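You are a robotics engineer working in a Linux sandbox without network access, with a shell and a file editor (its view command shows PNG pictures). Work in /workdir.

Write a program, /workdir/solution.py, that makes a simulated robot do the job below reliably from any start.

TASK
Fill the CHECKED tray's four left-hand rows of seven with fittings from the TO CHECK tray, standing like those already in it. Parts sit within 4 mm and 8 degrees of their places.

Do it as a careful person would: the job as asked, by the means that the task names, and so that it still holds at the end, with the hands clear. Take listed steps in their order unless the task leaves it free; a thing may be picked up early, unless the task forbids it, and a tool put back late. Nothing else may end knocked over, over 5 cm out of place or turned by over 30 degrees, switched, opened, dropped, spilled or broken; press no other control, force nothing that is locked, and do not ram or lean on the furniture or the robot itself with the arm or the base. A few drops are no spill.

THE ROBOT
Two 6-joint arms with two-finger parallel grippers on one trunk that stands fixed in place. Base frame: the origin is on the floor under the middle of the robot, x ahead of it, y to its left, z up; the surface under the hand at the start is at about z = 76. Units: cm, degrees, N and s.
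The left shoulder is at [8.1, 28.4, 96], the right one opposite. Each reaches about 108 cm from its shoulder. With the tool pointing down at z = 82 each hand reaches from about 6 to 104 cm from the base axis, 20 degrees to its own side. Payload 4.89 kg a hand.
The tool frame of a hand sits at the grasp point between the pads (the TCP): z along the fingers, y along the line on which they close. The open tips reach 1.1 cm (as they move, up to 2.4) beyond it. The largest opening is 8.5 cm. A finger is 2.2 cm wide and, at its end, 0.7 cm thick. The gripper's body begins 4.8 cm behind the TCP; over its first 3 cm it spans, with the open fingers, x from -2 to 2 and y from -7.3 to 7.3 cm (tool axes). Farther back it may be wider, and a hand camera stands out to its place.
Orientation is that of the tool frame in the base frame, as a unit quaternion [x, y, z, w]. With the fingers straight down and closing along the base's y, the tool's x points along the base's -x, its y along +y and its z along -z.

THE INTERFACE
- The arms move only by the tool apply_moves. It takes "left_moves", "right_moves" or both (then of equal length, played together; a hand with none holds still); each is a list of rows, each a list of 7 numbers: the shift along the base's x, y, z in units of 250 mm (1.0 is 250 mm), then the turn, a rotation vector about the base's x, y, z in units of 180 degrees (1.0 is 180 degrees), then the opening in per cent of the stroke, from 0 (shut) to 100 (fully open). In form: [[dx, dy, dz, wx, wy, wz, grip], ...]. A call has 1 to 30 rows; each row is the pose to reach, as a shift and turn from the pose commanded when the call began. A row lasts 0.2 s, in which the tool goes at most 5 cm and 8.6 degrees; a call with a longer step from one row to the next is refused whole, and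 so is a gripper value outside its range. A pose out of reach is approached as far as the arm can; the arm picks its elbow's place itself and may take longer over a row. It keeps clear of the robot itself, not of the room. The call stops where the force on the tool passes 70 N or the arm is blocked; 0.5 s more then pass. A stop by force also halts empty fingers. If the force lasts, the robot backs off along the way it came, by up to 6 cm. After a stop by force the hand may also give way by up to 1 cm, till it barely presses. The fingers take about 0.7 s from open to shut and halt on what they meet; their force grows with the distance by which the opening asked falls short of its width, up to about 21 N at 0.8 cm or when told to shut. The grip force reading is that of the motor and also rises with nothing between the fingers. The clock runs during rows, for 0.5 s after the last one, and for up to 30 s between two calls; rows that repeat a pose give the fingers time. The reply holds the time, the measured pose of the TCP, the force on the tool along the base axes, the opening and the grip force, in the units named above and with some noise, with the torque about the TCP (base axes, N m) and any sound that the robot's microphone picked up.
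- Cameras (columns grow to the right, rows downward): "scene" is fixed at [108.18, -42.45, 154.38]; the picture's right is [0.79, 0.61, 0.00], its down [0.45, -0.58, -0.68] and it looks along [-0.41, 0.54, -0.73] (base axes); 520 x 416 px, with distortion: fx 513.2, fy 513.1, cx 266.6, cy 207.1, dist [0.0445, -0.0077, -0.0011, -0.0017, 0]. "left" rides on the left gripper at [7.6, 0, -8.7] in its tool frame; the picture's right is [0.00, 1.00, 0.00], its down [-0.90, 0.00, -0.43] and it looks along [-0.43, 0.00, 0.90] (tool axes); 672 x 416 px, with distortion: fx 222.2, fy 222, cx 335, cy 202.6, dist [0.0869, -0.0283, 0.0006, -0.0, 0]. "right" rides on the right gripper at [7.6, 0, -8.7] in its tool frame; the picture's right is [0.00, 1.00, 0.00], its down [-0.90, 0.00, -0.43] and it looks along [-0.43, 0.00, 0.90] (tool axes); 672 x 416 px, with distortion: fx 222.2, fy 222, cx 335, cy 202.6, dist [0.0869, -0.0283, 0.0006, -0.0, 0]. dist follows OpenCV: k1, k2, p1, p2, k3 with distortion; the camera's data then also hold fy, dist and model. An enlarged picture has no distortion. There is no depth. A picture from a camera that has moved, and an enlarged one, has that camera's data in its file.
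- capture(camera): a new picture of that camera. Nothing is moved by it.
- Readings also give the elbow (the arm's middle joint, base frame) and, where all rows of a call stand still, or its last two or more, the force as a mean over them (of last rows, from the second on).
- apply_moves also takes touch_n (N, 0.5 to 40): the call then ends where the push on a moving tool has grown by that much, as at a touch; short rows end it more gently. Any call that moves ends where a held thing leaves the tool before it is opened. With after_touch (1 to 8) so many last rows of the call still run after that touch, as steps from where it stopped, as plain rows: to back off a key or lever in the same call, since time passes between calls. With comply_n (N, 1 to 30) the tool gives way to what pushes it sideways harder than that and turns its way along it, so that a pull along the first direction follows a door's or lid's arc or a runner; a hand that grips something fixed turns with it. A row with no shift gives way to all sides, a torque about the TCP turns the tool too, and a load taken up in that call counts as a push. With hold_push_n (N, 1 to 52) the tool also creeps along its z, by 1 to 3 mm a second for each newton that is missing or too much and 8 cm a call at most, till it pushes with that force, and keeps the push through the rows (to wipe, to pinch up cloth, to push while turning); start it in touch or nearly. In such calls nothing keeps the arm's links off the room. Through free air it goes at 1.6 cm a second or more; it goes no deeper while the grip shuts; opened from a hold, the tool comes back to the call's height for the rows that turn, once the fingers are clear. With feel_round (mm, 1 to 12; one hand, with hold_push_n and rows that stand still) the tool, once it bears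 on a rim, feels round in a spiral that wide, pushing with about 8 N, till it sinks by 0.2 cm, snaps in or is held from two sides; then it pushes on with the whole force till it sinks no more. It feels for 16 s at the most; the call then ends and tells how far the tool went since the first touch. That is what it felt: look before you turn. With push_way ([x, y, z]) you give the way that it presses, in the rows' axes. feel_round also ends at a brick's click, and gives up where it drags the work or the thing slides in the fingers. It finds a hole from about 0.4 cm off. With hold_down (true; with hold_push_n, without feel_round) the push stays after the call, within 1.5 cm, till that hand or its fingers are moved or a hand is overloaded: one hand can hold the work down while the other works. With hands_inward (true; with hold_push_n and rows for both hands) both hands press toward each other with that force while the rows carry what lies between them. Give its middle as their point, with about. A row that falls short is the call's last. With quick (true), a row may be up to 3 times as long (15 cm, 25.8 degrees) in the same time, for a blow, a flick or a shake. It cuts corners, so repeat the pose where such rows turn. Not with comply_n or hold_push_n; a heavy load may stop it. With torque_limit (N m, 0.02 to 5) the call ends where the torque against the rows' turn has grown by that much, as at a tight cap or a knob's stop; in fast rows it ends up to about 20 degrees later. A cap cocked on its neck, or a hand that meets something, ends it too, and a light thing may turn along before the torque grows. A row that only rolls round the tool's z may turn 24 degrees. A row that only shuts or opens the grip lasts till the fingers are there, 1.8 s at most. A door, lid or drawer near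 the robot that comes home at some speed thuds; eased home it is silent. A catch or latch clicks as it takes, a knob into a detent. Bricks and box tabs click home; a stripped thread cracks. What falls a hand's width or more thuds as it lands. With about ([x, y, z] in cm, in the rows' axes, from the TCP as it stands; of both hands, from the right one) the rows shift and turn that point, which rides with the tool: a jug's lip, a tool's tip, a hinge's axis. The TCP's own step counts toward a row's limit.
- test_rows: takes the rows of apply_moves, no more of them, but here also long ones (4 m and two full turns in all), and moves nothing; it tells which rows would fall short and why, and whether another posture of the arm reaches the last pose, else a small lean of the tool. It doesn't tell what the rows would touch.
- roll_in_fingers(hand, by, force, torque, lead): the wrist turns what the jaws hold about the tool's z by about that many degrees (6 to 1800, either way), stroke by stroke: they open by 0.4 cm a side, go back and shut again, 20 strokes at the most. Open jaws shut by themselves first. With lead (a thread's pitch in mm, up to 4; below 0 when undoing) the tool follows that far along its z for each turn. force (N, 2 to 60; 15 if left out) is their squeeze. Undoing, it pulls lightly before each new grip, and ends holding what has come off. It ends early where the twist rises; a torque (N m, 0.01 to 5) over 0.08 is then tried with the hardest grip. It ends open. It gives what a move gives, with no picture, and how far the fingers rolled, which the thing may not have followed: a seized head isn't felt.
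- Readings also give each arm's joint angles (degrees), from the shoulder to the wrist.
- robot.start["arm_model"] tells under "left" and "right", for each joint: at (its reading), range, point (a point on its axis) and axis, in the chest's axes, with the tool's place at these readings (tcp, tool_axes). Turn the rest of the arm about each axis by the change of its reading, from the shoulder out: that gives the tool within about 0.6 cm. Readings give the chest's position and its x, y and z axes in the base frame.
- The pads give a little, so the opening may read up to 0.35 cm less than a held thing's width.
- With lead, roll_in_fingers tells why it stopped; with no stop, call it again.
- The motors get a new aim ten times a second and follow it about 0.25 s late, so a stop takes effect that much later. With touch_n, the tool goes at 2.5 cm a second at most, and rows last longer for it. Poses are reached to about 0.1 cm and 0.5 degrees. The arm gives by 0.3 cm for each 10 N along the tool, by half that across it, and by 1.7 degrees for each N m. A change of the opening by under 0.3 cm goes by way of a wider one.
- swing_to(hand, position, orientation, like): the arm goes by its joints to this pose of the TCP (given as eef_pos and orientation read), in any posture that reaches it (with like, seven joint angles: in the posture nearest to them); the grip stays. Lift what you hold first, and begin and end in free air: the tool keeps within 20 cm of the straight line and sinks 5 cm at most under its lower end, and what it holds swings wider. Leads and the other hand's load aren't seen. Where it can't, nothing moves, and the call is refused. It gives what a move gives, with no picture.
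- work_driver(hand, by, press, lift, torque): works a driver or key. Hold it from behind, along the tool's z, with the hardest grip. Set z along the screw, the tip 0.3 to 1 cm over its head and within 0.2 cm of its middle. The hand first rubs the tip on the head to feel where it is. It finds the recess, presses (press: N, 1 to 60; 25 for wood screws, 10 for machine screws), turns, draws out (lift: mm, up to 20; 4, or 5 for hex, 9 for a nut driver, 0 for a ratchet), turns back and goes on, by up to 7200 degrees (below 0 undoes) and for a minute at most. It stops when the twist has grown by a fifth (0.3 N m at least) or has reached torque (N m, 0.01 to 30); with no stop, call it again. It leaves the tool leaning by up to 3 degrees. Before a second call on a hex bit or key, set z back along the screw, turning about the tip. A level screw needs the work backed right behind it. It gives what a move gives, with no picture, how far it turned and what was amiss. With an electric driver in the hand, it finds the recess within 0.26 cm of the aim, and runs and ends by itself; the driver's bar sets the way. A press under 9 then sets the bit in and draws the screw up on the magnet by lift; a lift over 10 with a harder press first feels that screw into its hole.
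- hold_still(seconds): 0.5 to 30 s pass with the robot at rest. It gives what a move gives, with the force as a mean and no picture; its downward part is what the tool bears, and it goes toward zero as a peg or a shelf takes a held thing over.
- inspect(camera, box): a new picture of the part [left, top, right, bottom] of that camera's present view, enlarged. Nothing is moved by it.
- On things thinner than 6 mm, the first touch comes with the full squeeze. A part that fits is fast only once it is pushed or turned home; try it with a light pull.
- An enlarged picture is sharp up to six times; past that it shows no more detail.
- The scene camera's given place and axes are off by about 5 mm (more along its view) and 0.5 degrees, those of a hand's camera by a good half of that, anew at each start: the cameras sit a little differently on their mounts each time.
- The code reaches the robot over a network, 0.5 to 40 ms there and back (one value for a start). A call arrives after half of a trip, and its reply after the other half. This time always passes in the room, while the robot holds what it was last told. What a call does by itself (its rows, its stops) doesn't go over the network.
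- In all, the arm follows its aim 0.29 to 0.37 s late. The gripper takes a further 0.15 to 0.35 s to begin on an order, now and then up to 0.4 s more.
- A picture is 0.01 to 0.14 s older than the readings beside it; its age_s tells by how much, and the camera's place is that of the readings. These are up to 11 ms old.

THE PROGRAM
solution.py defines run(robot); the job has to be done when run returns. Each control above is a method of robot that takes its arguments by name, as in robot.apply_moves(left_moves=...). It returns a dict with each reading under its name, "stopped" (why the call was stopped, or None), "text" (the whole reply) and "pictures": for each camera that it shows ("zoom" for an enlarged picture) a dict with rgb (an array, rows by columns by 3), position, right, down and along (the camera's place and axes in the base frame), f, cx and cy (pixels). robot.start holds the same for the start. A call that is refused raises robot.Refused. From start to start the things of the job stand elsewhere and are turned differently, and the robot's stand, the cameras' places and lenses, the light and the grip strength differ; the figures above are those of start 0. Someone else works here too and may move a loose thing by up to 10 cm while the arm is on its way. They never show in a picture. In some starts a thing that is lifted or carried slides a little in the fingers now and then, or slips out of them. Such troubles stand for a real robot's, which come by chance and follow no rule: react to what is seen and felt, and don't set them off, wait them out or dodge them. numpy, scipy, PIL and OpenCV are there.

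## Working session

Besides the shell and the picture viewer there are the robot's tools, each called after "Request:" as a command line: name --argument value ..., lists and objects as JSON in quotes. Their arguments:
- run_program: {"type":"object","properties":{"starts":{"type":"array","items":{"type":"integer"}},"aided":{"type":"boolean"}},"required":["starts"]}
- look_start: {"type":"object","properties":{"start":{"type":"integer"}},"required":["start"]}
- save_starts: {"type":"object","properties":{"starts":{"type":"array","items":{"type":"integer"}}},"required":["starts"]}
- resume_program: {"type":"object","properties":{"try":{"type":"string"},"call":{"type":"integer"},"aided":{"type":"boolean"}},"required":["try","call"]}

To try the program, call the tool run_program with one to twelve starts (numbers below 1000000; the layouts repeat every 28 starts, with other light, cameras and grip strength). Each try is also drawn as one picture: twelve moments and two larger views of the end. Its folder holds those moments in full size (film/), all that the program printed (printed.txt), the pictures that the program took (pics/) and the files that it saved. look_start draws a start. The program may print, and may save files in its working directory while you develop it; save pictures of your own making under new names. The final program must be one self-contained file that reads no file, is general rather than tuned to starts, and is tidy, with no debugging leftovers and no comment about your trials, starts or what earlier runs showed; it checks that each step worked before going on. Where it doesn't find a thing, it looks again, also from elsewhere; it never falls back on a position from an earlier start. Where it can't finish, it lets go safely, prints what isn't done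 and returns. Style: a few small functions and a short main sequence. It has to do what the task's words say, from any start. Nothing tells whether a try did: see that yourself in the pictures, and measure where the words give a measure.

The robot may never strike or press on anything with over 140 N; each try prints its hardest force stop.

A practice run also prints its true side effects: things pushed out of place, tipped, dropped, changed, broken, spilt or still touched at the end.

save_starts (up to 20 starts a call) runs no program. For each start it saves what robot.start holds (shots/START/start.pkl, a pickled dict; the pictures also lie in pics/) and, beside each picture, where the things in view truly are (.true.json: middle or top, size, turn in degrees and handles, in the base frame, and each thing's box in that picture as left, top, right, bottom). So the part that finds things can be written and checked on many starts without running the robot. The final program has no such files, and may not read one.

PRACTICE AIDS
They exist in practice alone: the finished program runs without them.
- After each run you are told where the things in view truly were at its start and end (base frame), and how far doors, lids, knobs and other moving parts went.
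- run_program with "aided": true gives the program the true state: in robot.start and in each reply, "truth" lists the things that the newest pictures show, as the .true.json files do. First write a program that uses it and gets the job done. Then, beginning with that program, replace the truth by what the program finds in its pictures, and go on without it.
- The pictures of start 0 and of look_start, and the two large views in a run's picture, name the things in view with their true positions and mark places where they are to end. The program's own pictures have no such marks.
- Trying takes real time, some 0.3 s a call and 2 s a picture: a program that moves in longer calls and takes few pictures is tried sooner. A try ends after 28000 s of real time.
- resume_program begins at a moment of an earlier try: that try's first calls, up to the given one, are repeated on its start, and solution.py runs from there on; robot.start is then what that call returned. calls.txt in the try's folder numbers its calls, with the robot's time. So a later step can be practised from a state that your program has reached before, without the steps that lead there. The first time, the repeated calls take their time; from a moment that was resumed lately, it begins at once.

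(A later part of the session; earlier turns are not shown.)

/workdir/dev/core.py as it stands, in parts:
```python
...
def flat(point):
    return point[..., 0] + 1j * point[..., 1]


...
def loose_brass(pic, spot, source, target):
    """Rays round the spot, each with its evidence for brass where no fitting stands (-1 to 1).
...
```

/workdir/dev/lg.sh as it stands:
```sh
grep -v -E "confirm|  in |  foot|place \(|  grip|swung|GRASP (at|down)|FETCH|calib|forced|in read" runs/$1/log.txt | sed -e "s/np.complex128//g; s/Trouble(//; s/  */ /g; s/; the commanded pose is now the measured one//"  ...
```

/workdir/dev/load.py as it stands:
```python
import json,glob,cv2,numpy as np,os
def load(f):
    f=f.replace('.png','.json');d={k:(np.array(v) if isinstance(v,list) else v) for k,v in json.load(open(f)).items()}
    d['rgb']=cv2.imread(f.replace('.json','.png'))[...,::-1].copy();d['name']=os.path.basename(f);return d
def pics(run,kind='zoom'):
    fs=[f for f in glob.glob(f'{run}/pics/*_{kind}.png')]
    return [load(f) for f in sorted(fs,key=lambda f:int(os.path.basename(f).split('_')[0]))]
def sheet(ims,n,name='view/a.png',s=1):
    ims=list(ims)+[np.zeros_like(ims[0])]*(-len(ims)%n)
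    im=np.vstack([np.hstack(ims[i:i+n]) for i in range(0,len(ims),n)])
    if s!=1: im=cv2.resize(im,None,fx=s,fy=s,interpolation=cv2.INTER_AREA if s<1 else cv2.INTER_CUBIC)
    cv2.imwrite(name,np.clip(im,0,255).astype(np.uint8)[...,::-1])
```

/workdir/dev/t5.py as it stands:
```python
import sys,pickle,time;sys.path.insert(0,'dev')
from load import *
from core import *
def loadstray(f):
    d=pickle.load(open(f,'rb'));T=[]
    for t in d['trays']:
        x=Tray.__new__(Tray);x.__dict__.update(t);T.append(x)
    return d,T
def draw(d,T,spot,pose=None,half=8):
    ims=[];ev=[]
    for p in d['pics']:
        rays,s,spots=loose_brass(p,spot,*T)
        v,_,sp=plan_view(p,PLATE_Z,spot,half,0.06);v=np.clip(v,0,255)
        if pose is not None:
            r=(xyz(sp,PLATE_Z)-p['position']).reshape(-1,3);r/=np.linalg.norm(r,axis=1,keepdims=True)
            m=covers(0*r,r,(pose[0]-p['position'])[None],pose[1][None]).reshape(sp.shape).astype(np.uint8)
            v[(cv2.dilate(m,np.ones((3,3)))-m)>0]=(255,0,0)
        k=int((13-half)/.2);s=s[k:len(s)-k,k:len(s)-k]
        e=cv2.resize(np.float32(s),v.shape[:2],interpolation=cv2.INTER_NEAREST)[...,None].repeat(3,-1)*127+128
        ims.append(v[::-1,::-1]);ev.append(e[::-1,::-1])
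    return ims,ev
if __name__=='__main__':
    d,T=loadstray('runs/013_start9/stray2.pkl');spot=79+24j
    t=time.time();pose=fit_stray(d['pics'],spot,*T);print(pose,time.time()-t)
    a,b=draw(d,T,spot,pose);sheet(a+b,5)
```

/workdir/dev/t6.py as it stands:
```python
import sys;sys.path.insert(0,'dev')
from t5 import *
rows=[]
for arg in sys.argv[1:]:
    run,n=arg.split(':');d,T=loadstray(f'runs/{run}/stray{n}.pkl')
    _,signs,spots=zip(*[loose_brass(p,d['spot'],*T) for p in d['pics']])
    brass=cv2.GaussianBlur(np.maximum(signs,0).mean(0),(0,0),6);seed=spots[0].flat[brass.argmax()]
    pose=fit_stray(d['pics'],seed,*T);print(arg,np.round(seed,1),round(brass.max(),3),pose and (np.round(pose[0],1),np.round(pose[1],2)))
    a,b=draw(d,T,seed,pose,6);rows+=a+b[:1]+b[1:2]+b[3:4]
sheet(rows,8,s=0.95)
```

```bash
cd /workdir; for s in 13 14 16; do echo == $s; bash dev/lg.sh 016_start$s | awk '{k=$2$3$4$5; if (k!=p) print; p=k}' | head -42; done | cut -c1-118
```

```text
== 13
 26.3 survey left [((63.65+14.29j), -2.7, 54, 13), ((70.95+2.17j), -0.1, 16, 37)] holes 12
 53.1 survey right [((63.6+14.27j), -2.4, 52, 0), ((70.9+2.12j), 0.2, 16, 30)] holes 12
 81.4 DROP at row 1 of 8
 105.3 STRAY 2 (74.53+8.67j) [75.85 9.01 77.35] [-0.99 0.16 0.03]
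 105.3 TROUBLE in plan_grasp 'a dropped fitting lies where the fingers cannot get at it')
 133.3 STRAY 3 (74.45+8.61j) [75.88 8.98 77.4 ] [-0.98 0.17 -0.07]
 133.3 TROUBLE in plan_grasp 'a dropped fitting lies where the fingers cannot get at it')
 171.2 STRAY 4 (74.48+8.78j) [75.88 8.98 77.37] [-0.98 0.17 -0.09]
 171.2 TROUBLE in plan_grasp 'a dropped fitting lies where the fingers cannot get at it')
 201.9 STRAY 5 (74.48+8.58j) [75.9 8.98 77.34] [-0.99 0.15 -0.01]
 201.9 TROUBLE in plan_grasp 'a dropped fitting lies where the fingers cannot get at it')
 233.1 STRAY 6 (74.5+8.58j) [75.89 8.98 77.35] [-0.99 0.16 0.03]
 233.1 TROUBLE in plan_grasp 'a dropped fitting lies where the fingers cannot get at it')
 265.9 STRAY 7 (74.49+8.58j) [75.88 8.97 77.35] [-0.99 0.15 -0. ]
 265.9 TROUBLE in plan_grasp 'a dropped fitting lies where the fingers cannot get at it')
 287.6 GAVE UP
 293.4 survey right [((63.58+14.27j), -2.4, 50, 2), ((70.86+2.11j), 0.2, 17, 29)] holes 11
 347.6 DROP at row 4 of 8
 372.1 STRAY in a pocket
 372.1 RECOVERED
 383.4 survey right [((63.61+14.25j), -2.3, 50, 5), ((70.85+2.11j), 0.2, 20, 43)] holes 8
 435.1 DROP at row 1 of 10
 460.0 STRAY 11 (76.4+7.91j) [75.57 8.96 77.57] [-0.98 0.15 -0.14]
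 460.0 TROUBLE in plan_grasp 'a dropped fitting lies where the fingers cannot get at it')
 496.6 STRAY 12 (76.37+7.96j) [75.73 8.71 78.26] [-0.95 0.24 -0.17]
 496.6 GRASP [75.19 8.11 79.15] [ 0.17 -0. -0.98] [-80. 62. -80.] 5.94 0.3
 542.7 GRASP shut 3.75
 575.8 STRAY 13 (56.4-1.96j) [57.6 -0.69 77.2 ] [-0.5 -0.87 0.03]
 575.8 GRASP [57.01 -1.72 78.25] [ 0.37 0.65 -0.67] [ 0. -40. 0.] 4.8 4.59
 602.9 GRASP shut 2.97
 636.7 STRAY 14 (57.78-1.11j) [58.25 -0.81 77.96] [-0.07 -0.05 1. ]
 657.9 RECOVERED
 675.9 survey right [((63.6+14.28j), -2.4, 48, 25), ((70.86+2.13j), 0.1, 21, 54)] holes 7
 681.3 TROUBLE in go 'the arm did not get where it was sent')
 700.2 survey right [((63.58+14.3j), -2.5, 49, 26), ((70.86+2.14j), 0.1, 21, 53)] holes 7
 705.5 TROUBLE in go 'the arm did not get where it was sent')
 724.4 survey right [((63.59+14.31j), -2.5, 49, 26), ((70.86+2.13j), 0.1, 21, 52)] holes 7
 724.4 DROP at row 1 of 7
 726.9 SOUND heard: thud
 738.8 STRAY in a pocket
 738.8 RECOVERED
 757.4 survey right [((63.59+14.32j), -2.5, 48, 20), ((70.86+2.12j), 0.1, 22, 61)] holes 6
== 14
 25.4 survey left [((69.52+7.33j), 2.2, 56, 18), ((70.9-2.71j), -0.2, 16, 29)] holes 12
 52.5 survey right [((69.46+7.29j), 2.2, 52, 0), ((70.8-2.84j), -0.0, 16, 31)] holes 12
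 88.2 DROP at row 1 of 8
 112.9 STRAY 2 (81.27+3.46j) [80.22 2.7 83.44] [-0.01 0.83 0.55]
 112.9 GRASP [79.85 5.14 86.36] [ 0.19 -0.3 -0.94] [ 0. 40. 0.] 3.6 0.86
 140.4 GRASP shut 1.6
 167.7 STRAY 3 (57.78-6.12j) [58.34 -5.78 78.04] [-0.07 -0.06 1. ]
 187.8 RECOVERED
 197.9 survey right [((69.45+7.31j), 2.1, 48, 3), ((70.82-2.84j), -0.1, 17, 43)] holes 11
 246.0 DROP at row 0 of 7
 270.5 STRAY 5 (73.5+2.98j) [72.76 2.2 82.18] [0.03 0.74 0.68]
 270.5 GRASP [72.83 2.37 83.48] [-0.05 -0.13 -0.99] [ 0. -40. 0.] 4.0 0.28
 299.8 GRASP shut 2.82
 331.4 STRAY 6 (58.37-5.7j) [58.86 -5.38 77.81] [-0.09 -0.02 1. ]
 350.8 RECOVERED
 361.4 survey right [((69.47+7.3j), 2.3, 49, 4), ((70.74-3.14j), 0.1, 19, 41)] holes 9
 403.7 DROP at row 3 of 8
 499.0 TROUBLE in find_stray 'a dropped fitting was not found')
 979.8 GAVE UP
 989.1 survey right [((69.45+7.29j), 2.2, 47, 9), ((70.73-3.19j), 0.3, 21, 44)] holes 7
1050.5 DROP at row 0 of 9
1065.8 STRAY 61 (77.03+11.55j) [76.62 11.19 80.69] [ 0.74 0.66 -0.12]
1065.8 GRASP [76.65 10.45 82.56] [-0.02 0.37 -0.93] [ 0. 110. 0.] 4.0 0.16
1091.7 GRASP shut 2.91
1120.2 STRAY 62 (56.92-6.95j) [57.77 -6.14 77.3 ] [0.74 0.67 0.02]
1120.2 GRASP [57.67 -6.07 78.47] [ 0.08 -0.06 -0.99] [ 0. -90. 0.] 4.8 3.06
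1152.2 GRASP shut 2.97
1184.4 STRAY 63 (56.32-7.94j) [57.46 -7.07 77.24] [-0.7 -0.71 -0.02]
1184.4 GRASP [57.16 -7.46 78.52] [ 0.53 0.58 -0.62] [ 0. -40. 0.] 4.8 5.48
1212.5 GRASP shut 2.99
1247.9 STRAY 64 (57.93-6.12j) [58.43 -5.91 78. ] [-0.09 -0.04 1. ]
1268.8 RECOVERED
1285.7 survey right [((69.46+7.35j), 2.2, 47, 20), ((70.75-3.14j), 0.2, 23, 53)] holes 5
1411.1 survey right [((69.44+7.33j), 2.2, 42, 17), ((70.76-3.14j), 0.2, 28, 54)] holes 0
== 16
 23.8 survey left [((54.82+9j), 4.8, 54, 10), ((65.88-2.73j), -0.1, 16, 29)] holes 12
 52.8 survey right [((54.87+9.03j), 4.7, 48, 0), ((65.88-2.74j), -0.0, 16, 46)] holes 12
 86.3 DROP at row 3 of 8
 120.1 STRAY 3 (75.6-4.49j) [75.93 -4.51 82.3 ] [0.8 0.25 0.55]
 120.1 GRASP [78.55 -4.32 85.26] [-0.41 0.2 -0.89] [ 0. 40. 0.] 2.3 0.13
 144.5 SHORT ['right hand out of reach, approached as far as the arm can: row 4 (row 4: joint 3 at its end (1 is at th
 144.5 TROUBLE in go 'the arm did not get where it was sent')
 145.3 SHORT ['right hand out of reach, approached as far as the arm can: row 1 (row 1: joint 3 at its end (1 is at th
 156.8 STRAY 4 (75.53-4.51j) [75.94 -4.44 82.19] [0.81 0.23 0.54]
 156.8 GRASP [78.46 -3.81 85.53] [-0.3 -0.04 -0.95] [ 0. -40. 0.] 2.3 0.15
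 177.1 SHORT ['right hand out of reach, approached as far as the arm can: row 4 (row 4: joint 3 at its end (1 is at th
 177.1 TROUBLE in go 'the arm did not get where it was sent')
 178.1 SHORT ['right hand out of reach, approached as far as the arm can: row 2 (row 2: joint 3 at its end (1 is at th
 190.8 STRAY 5 (75.54-4.44j) [75.93 -4.5 82.18] [0.79 0.26 0.55]
 190.8 GRASP [78.53 -4.3 85.15] [-0.41 0.2 -0.89] [ 0. -40. 0.] 2.3 0.16
 210.9 SHORT ['right hand out of reach, approached as far as the arm can: row 4 (row 4: joint 3 at its end (1 is at th
 210.9 TROUBLE in go 'the arm did not get where it was sent')
 211.9 SHORT ['right hand out of reach, approached as far as the arm can: row 2 (row 2: joint 3 at its end (1 is at th
 225.3 STRAY 6 (75.53-4.5j) [75.96 -4.44 82.09] [0.83 0.24 0.51]
 225.3 GRASP [78.59 -4.65 84.85] [-0.38 0.4 -0.83] [ 0. -50. 0.] 2.3 0.26
 257.5 GRASP shut 1.56
 288.2 STRAY 7 (41.45+17.64j) [41.91 18.83 77.28] [-0.34 -0.94 0.07]
 288.2 GRASP [41.55 17.75 78.38] [ 0.22 0.68 -0.69] [ 0. 40. 0.] 4.8 2.59
 318.7 GRASP shut 2.99
 349.3 STRAY 8 (41.04+15.79j) [41.35 16.27 77.93] [-0.01 -0.07 1. ]
 371.0 RECOVERED
 382.3 survey right [((54.88+9j), 4.8, 45, 2), ((65.88-2.72j), -0.1, 17, 41)] holes 11
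 429.3 DROP at row 4 of 8
 463.2 STRAY 11 (67.9-4.34j) [67.63 -4.08 82.39] [0.24 0.97 0.07]
 463.2 GRASP [67.09 -3.48 84.1 ] [ 0.69 -0.11 -0.72] [-80. 62. -80.] 5.94 -0.01
 502.4 GRASP shut 5.2
 536.9 STRAY 12 (41.45+14.19j) [42.3 15.41 77.38] [-0.39 -0.92 -0.01]
 536.9 GRASP [42.23 14.94 78.67] [ 0.25 0.73 -0.63] [ 0. -40. 0.] 4.8 2.36
 570.4 GRASP shut 2.97
 605.3 STRAY 13 (41.21+16.4j) [41.55 16.73 78.01] [-0.02 -0.08 1. ]
 628.0 RECOVERED
 647.5 survey right [((54.84+9.05j), 4.7, 53, 23), ((65.9-2.72j), -0.1, 19, 58)] holes 9
 710.2 DROP at row 2 of 10
 735.0 STRAY 15 (78.3+4.18j) [79.2 4.71 77.35] [ 0.48 0.88 -0.04]
 735.0 GRASP [79.44 5.09 78.53] [-0.04 -0.02 -1. ] [101. 42. 101.] 6.67 0.51
 775.5 GRASP shut 3.41
 807.8 STRAY 16 (40.08+14.67j) [40.5 15.94 77.32] [ 0. -1. -0.07]
```

```bash
cd /workdir; python3 dev/t6.py 016_start2:13 016_start2:18 016_start2:24 016_start7:1 016_start7:5 016_start20:2 016_start13:2 > /dev/null; python3 - <<'E'
import cv2
im=cv2.imread('/workdir/view/a.png');im=im[:,:im.shape[1]*5//8];cv2.imwrite('/workdir/view/a.png',im)
E
```

```text
(no output)
```

View /workdir/view/a.png

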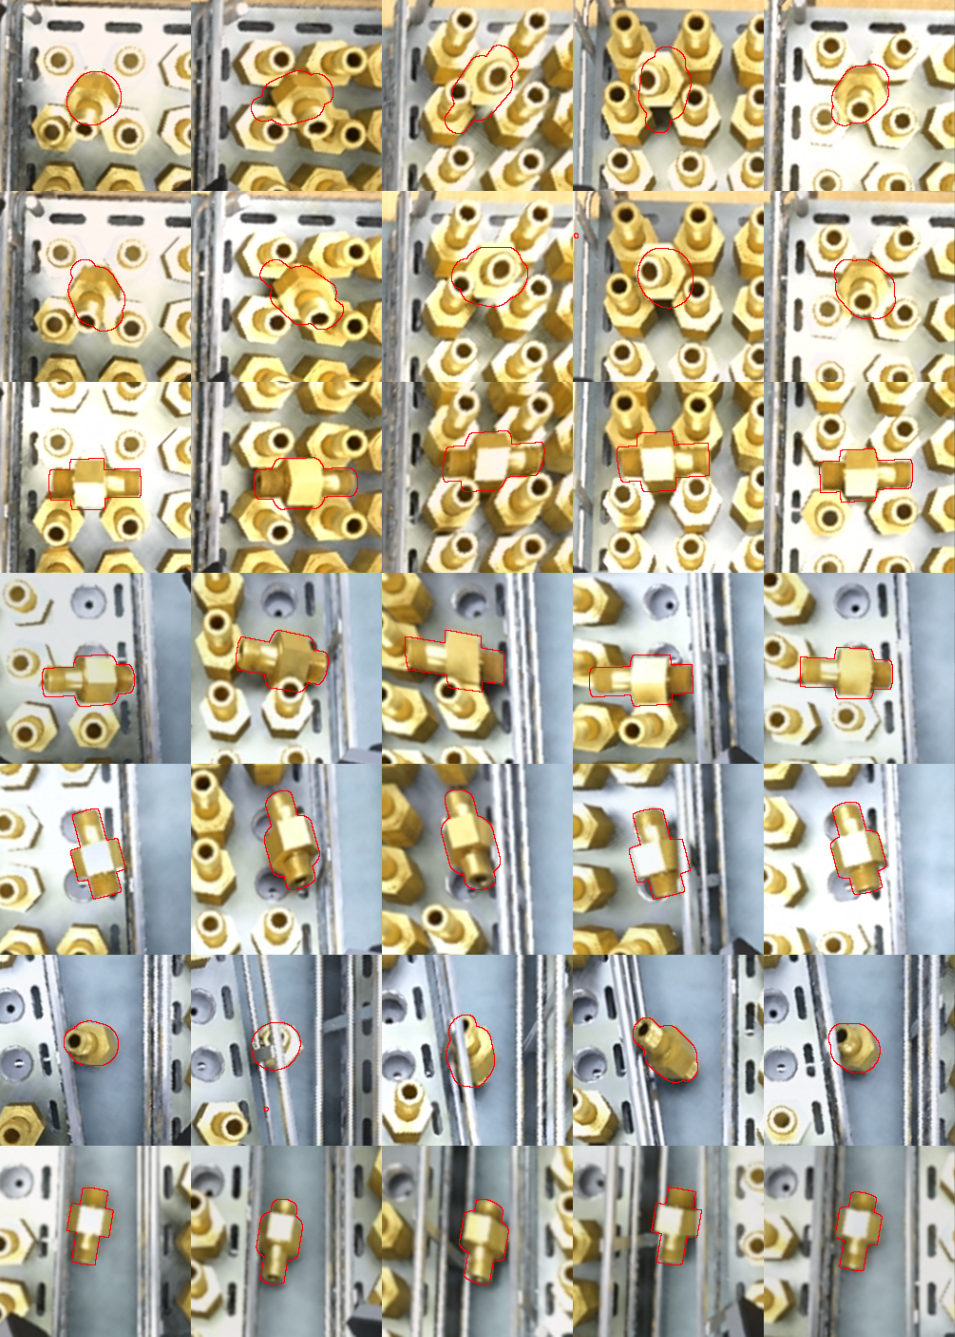

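```bash
cd /workdir; bash dev/lg.sh 016_start16 | awk '{k=$2$3$4$5; if (k!=p) print; p=k}' | sed -n 42,70p | cut -c1-140; echo; grep -A14 "GAVE UP" runs/016_start2/log.txt | cut -c1-150; echo; grep -B8 -A3 "681.3" runs/016_start13/log.txt | cut -c1-150; echo; grep -A8 " 403.7 DROP" runs/016_start14/log.txt | cut -c1-150
```

```text
 807.8 STRAY 16 (40.08+14.67j) [40.5 15.94 77.32] [ 0. -1. -0.07]
 807.8 GRASP [40.63 15.39 78.57] [-0.07 0.81 -0.59] [ 0. -40. 0.] 4.8 2.08
 837.2 GRASP shut 2.91
 871.6 STRAY 17 (41.18+16.62j) [41.35 16.93 78.03] [-0.03 -0.1 0.99]
 897.0 STOP stopped in row 6 (right hand): the held thing left the tool; the commanded pose is now the [41. 16. 90.87] 0.02
 917.7 STRAY 19 (37.39+10.4j) [38.14 11.22 77.24] [-0.95 0.3 -0.02]
 917.7 GRASP [37.64 11.25 78.53] [ 0.76 -0.18 -0.62] [ 0. -40. 0.] 4.8 9.36
 950.7 GRASP shut 2.96
 983.9 STRAY 20 (41.21+16.24j) [41.56 16.61 77.99] [-0.05 -0.06 1. ]
1006.0 RECOVERED
1025.6 survey right [((54.86+9.03j), 4.7, 51, 25), ((65.89-2.72j), -0.1, 21, 56)] holes 7
1072.5 STOP stopped in row 1 (right hand): the held thing left the tool; the commanded pose is now the [68.6 13.09 90.87] 0.0
1082.3 STRAY in a pocket
1082.3 RECOVERED
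1097.8 survey right [((54.84+9.04j), 4.7, 49, 19), ((65.89-2.71j), -0.1, 23, 61)] holes 5
1106.9 DROP at row 6 of 10
1151.5 STRAY 25 (73.38-13.04j) [ 72.98 -13.22 80.78] [-1. 0.05 0.02]
1151.5 GRASP [ 72.55 -13.94 81.47] [-0.02 0.05 -1. ] [-69. 69. -69.] 7.0 1.07
1189.0 GRASP shut 4.97
1222.4 STRAY 26 (39.85+14.48j) [40.53 15.74 77.33] [-0.37 -0.93 -0.02]
1222.4 GRASP [40.14 14.58 78.33] [ 0.25 0.74 -0.63] [ 0. -40. 0.] 4.8 4.43
1250.5 GRASP shut 3.0
1255.4 SOUND heard: thud
1256.1 STOP stopped (right hand): the held thing left the tool; the commanded pose is now the measured [40.26 14.58 99.16] 0.0
1256.1 SOUND heard: thud
1306.2 TROUBLE in find_stray 'a dropped fitting was not found')
1529.5 GAVE UP
1546.8 survey right [((54.84+9.05j), 4.7, 48, 20), ((65.91-2.72j), -0.1, 23, 60)] holes 5
1685.8 survey right [((54.86+9.01j), 4.8, 42, 31), ((65.91-2.72j), -0.1, 28, 56)] holes 0

1315.5 GAVE UP
1330.0 survey left [(np.complex128(58.64+8.7j), 1.0, 44, 15), (np.complex128(62.54-2.53j), -1.7, 21, 61)] holes 7
1332.1   confirm 11
1337.2   grip (73.35+12.7j) 1.58 24.9
1338.7 place (0, 3)
1340.6   confirm 16
1340.6   foot (0.03-0.03j) -0.05 1.58
1343.7 TROUBLE in go Trouble('the arm did not get where it was sent')
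1346.6   swung left [ 72.82  -2.19 102.14] [19.8, 29.7, 0.0, 85.0, 147.5, 76.6, 160.1]
1360.3 survey left [(np.complex128(58.62+8.72j), 0.9, 33, 16), (np.complex128(62.55-2.49j), -1.8, 21, 56)] holes 7
1360.3 place (0, 3)
1362.6   confirm 16
1362.6   foot (-0.01-0.05j) -0.04 1.58
1365.7 TROUBLE in go Trouble('the arm did not get where it was sent')
1368.6   swung left [ 72.9   -2.22 102.18] [19.8, 29.8, 0.0, 84.7, 147.0, 76.6, 160.3]

 628.0 FETCH [57.58-1.51j 57.58-1.51j]
 636.7 STRAY 14 (57.78-1.11j) [58.25 -0.81 77.96] [-0.07 -0.05  1.  ]
 656.0   grip (58.22-0.85j) 1.61 33.7
 657.9 RECOVERED
 675.9 survey right [(np.complex128(63.6+14.28j), -2.4, 48, 25), (np.complex128(70.86+2.13j), 0.1, 21, 54)] holes 7
 675.9 place (2, 0)
 678.3   confirm 9
 678.3   foot (0.04-0.08j) -0.02 1.61
 681.3 TROUBLE in go Trouble('the arm did not get where it was sent')
 684.1   swung right [ 70.01  -5.86 102.16] [14.1, 21.5, 0.0, 97.3, 151.0, 75.5, 158.7]
 700.2 survey right [(np.complex128(63.58+14.3j), -2.5, 49, 26), (np.complex128(70.86+2.14j), 0.1, 21, 53)] holes 7
 700.2 place (2, 0)

 403.7 DROP at row 3 of 8
 406.0 STOP the held thing left the tool (forced) [ 88.34 -16.5   90.39] 2.4
 406.0 TROUBLE in read Trouble('a fitting slipped out of the fingers')
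 408.8   swung right [ 88.31 -16.52 102.22] [4.7, 37.6, 0.0, 71.9, 142.5, 77.4, 161.2]
 408.8 FETCH [87.88 +8.07j 88.34-16.5j ]
 499.0 TROUBLE in find_stray Trouble('a dropped fitting was not found')
 502.7   swung right [ 81.27 -24.37 102.17] [-1.1, 26.2, 0.0, 90.4, 149.2, 76.5, 159.8]
 502.7 FETCH [87.88 +8.07j 88.34-16.5j ]
 594.5 TROUBLE in find_stray Trouble('a dropped fitting was not found')
```

View /workdir/runs/016_start14/film.png

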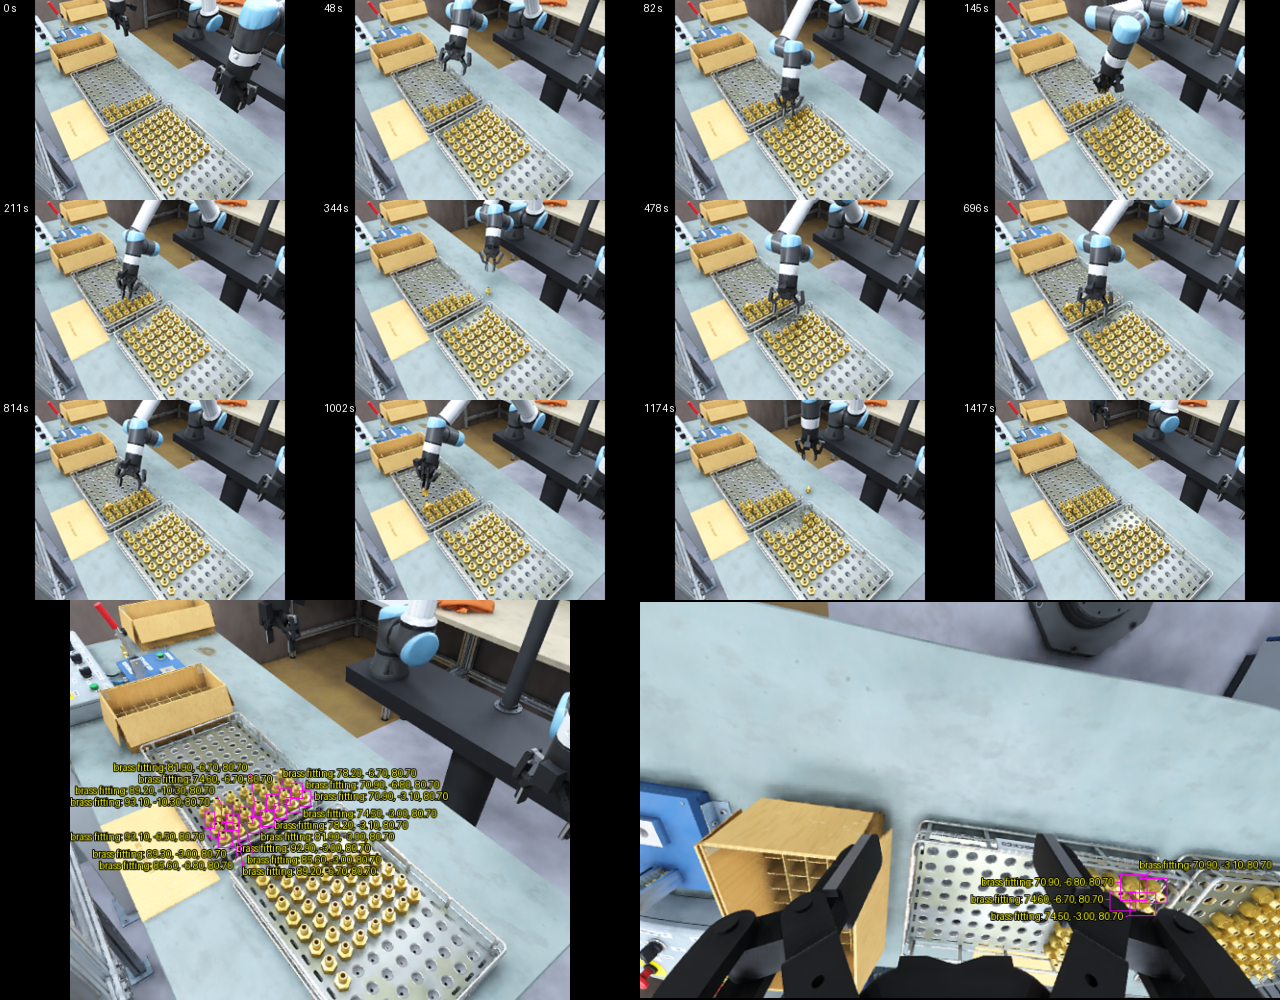

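```bash
cd /workdir; cat > dev/t9.py <<'E'
import sys;sys.path.insert(0,'dev')
from t5 import *
rows=[]
for arg in sys.argv[1:]:
    run,n=arg.split(':');d,T=loadstray(f'runs/{run}/stray{n}.pkl')
    _,signs,spots=zip(*[loose_brass(p,d['spot'],*T) for p in d['pics']])
    brass=cv2.GaussianBlur(np.maximum(signs,0).mean(0),(0,0),6);seed=spots[0].flat[brass.argmax()]
    print(arg,np.round(d['spot'],1),np.round(seed,1),round(brass.max(),3))
    a,b=draw(d,T,d['spot'],None,12);rows+=[a[0],a[1],a[3],b[0]]
sheet(rows,4,s=0.85)
E
python3 dev/t9.py 016_start14:7 016_start14:8 016_start14:9
```

```text
016_start14:7 (87.9+8.1j) (81.7-0.5j) 0.011
016_start14:8 (88.1-4.2j) (92.9-13.4j) 0.173
016_start14:9 (92.9-13.4j) (91.3-8.4j) 0.175
```

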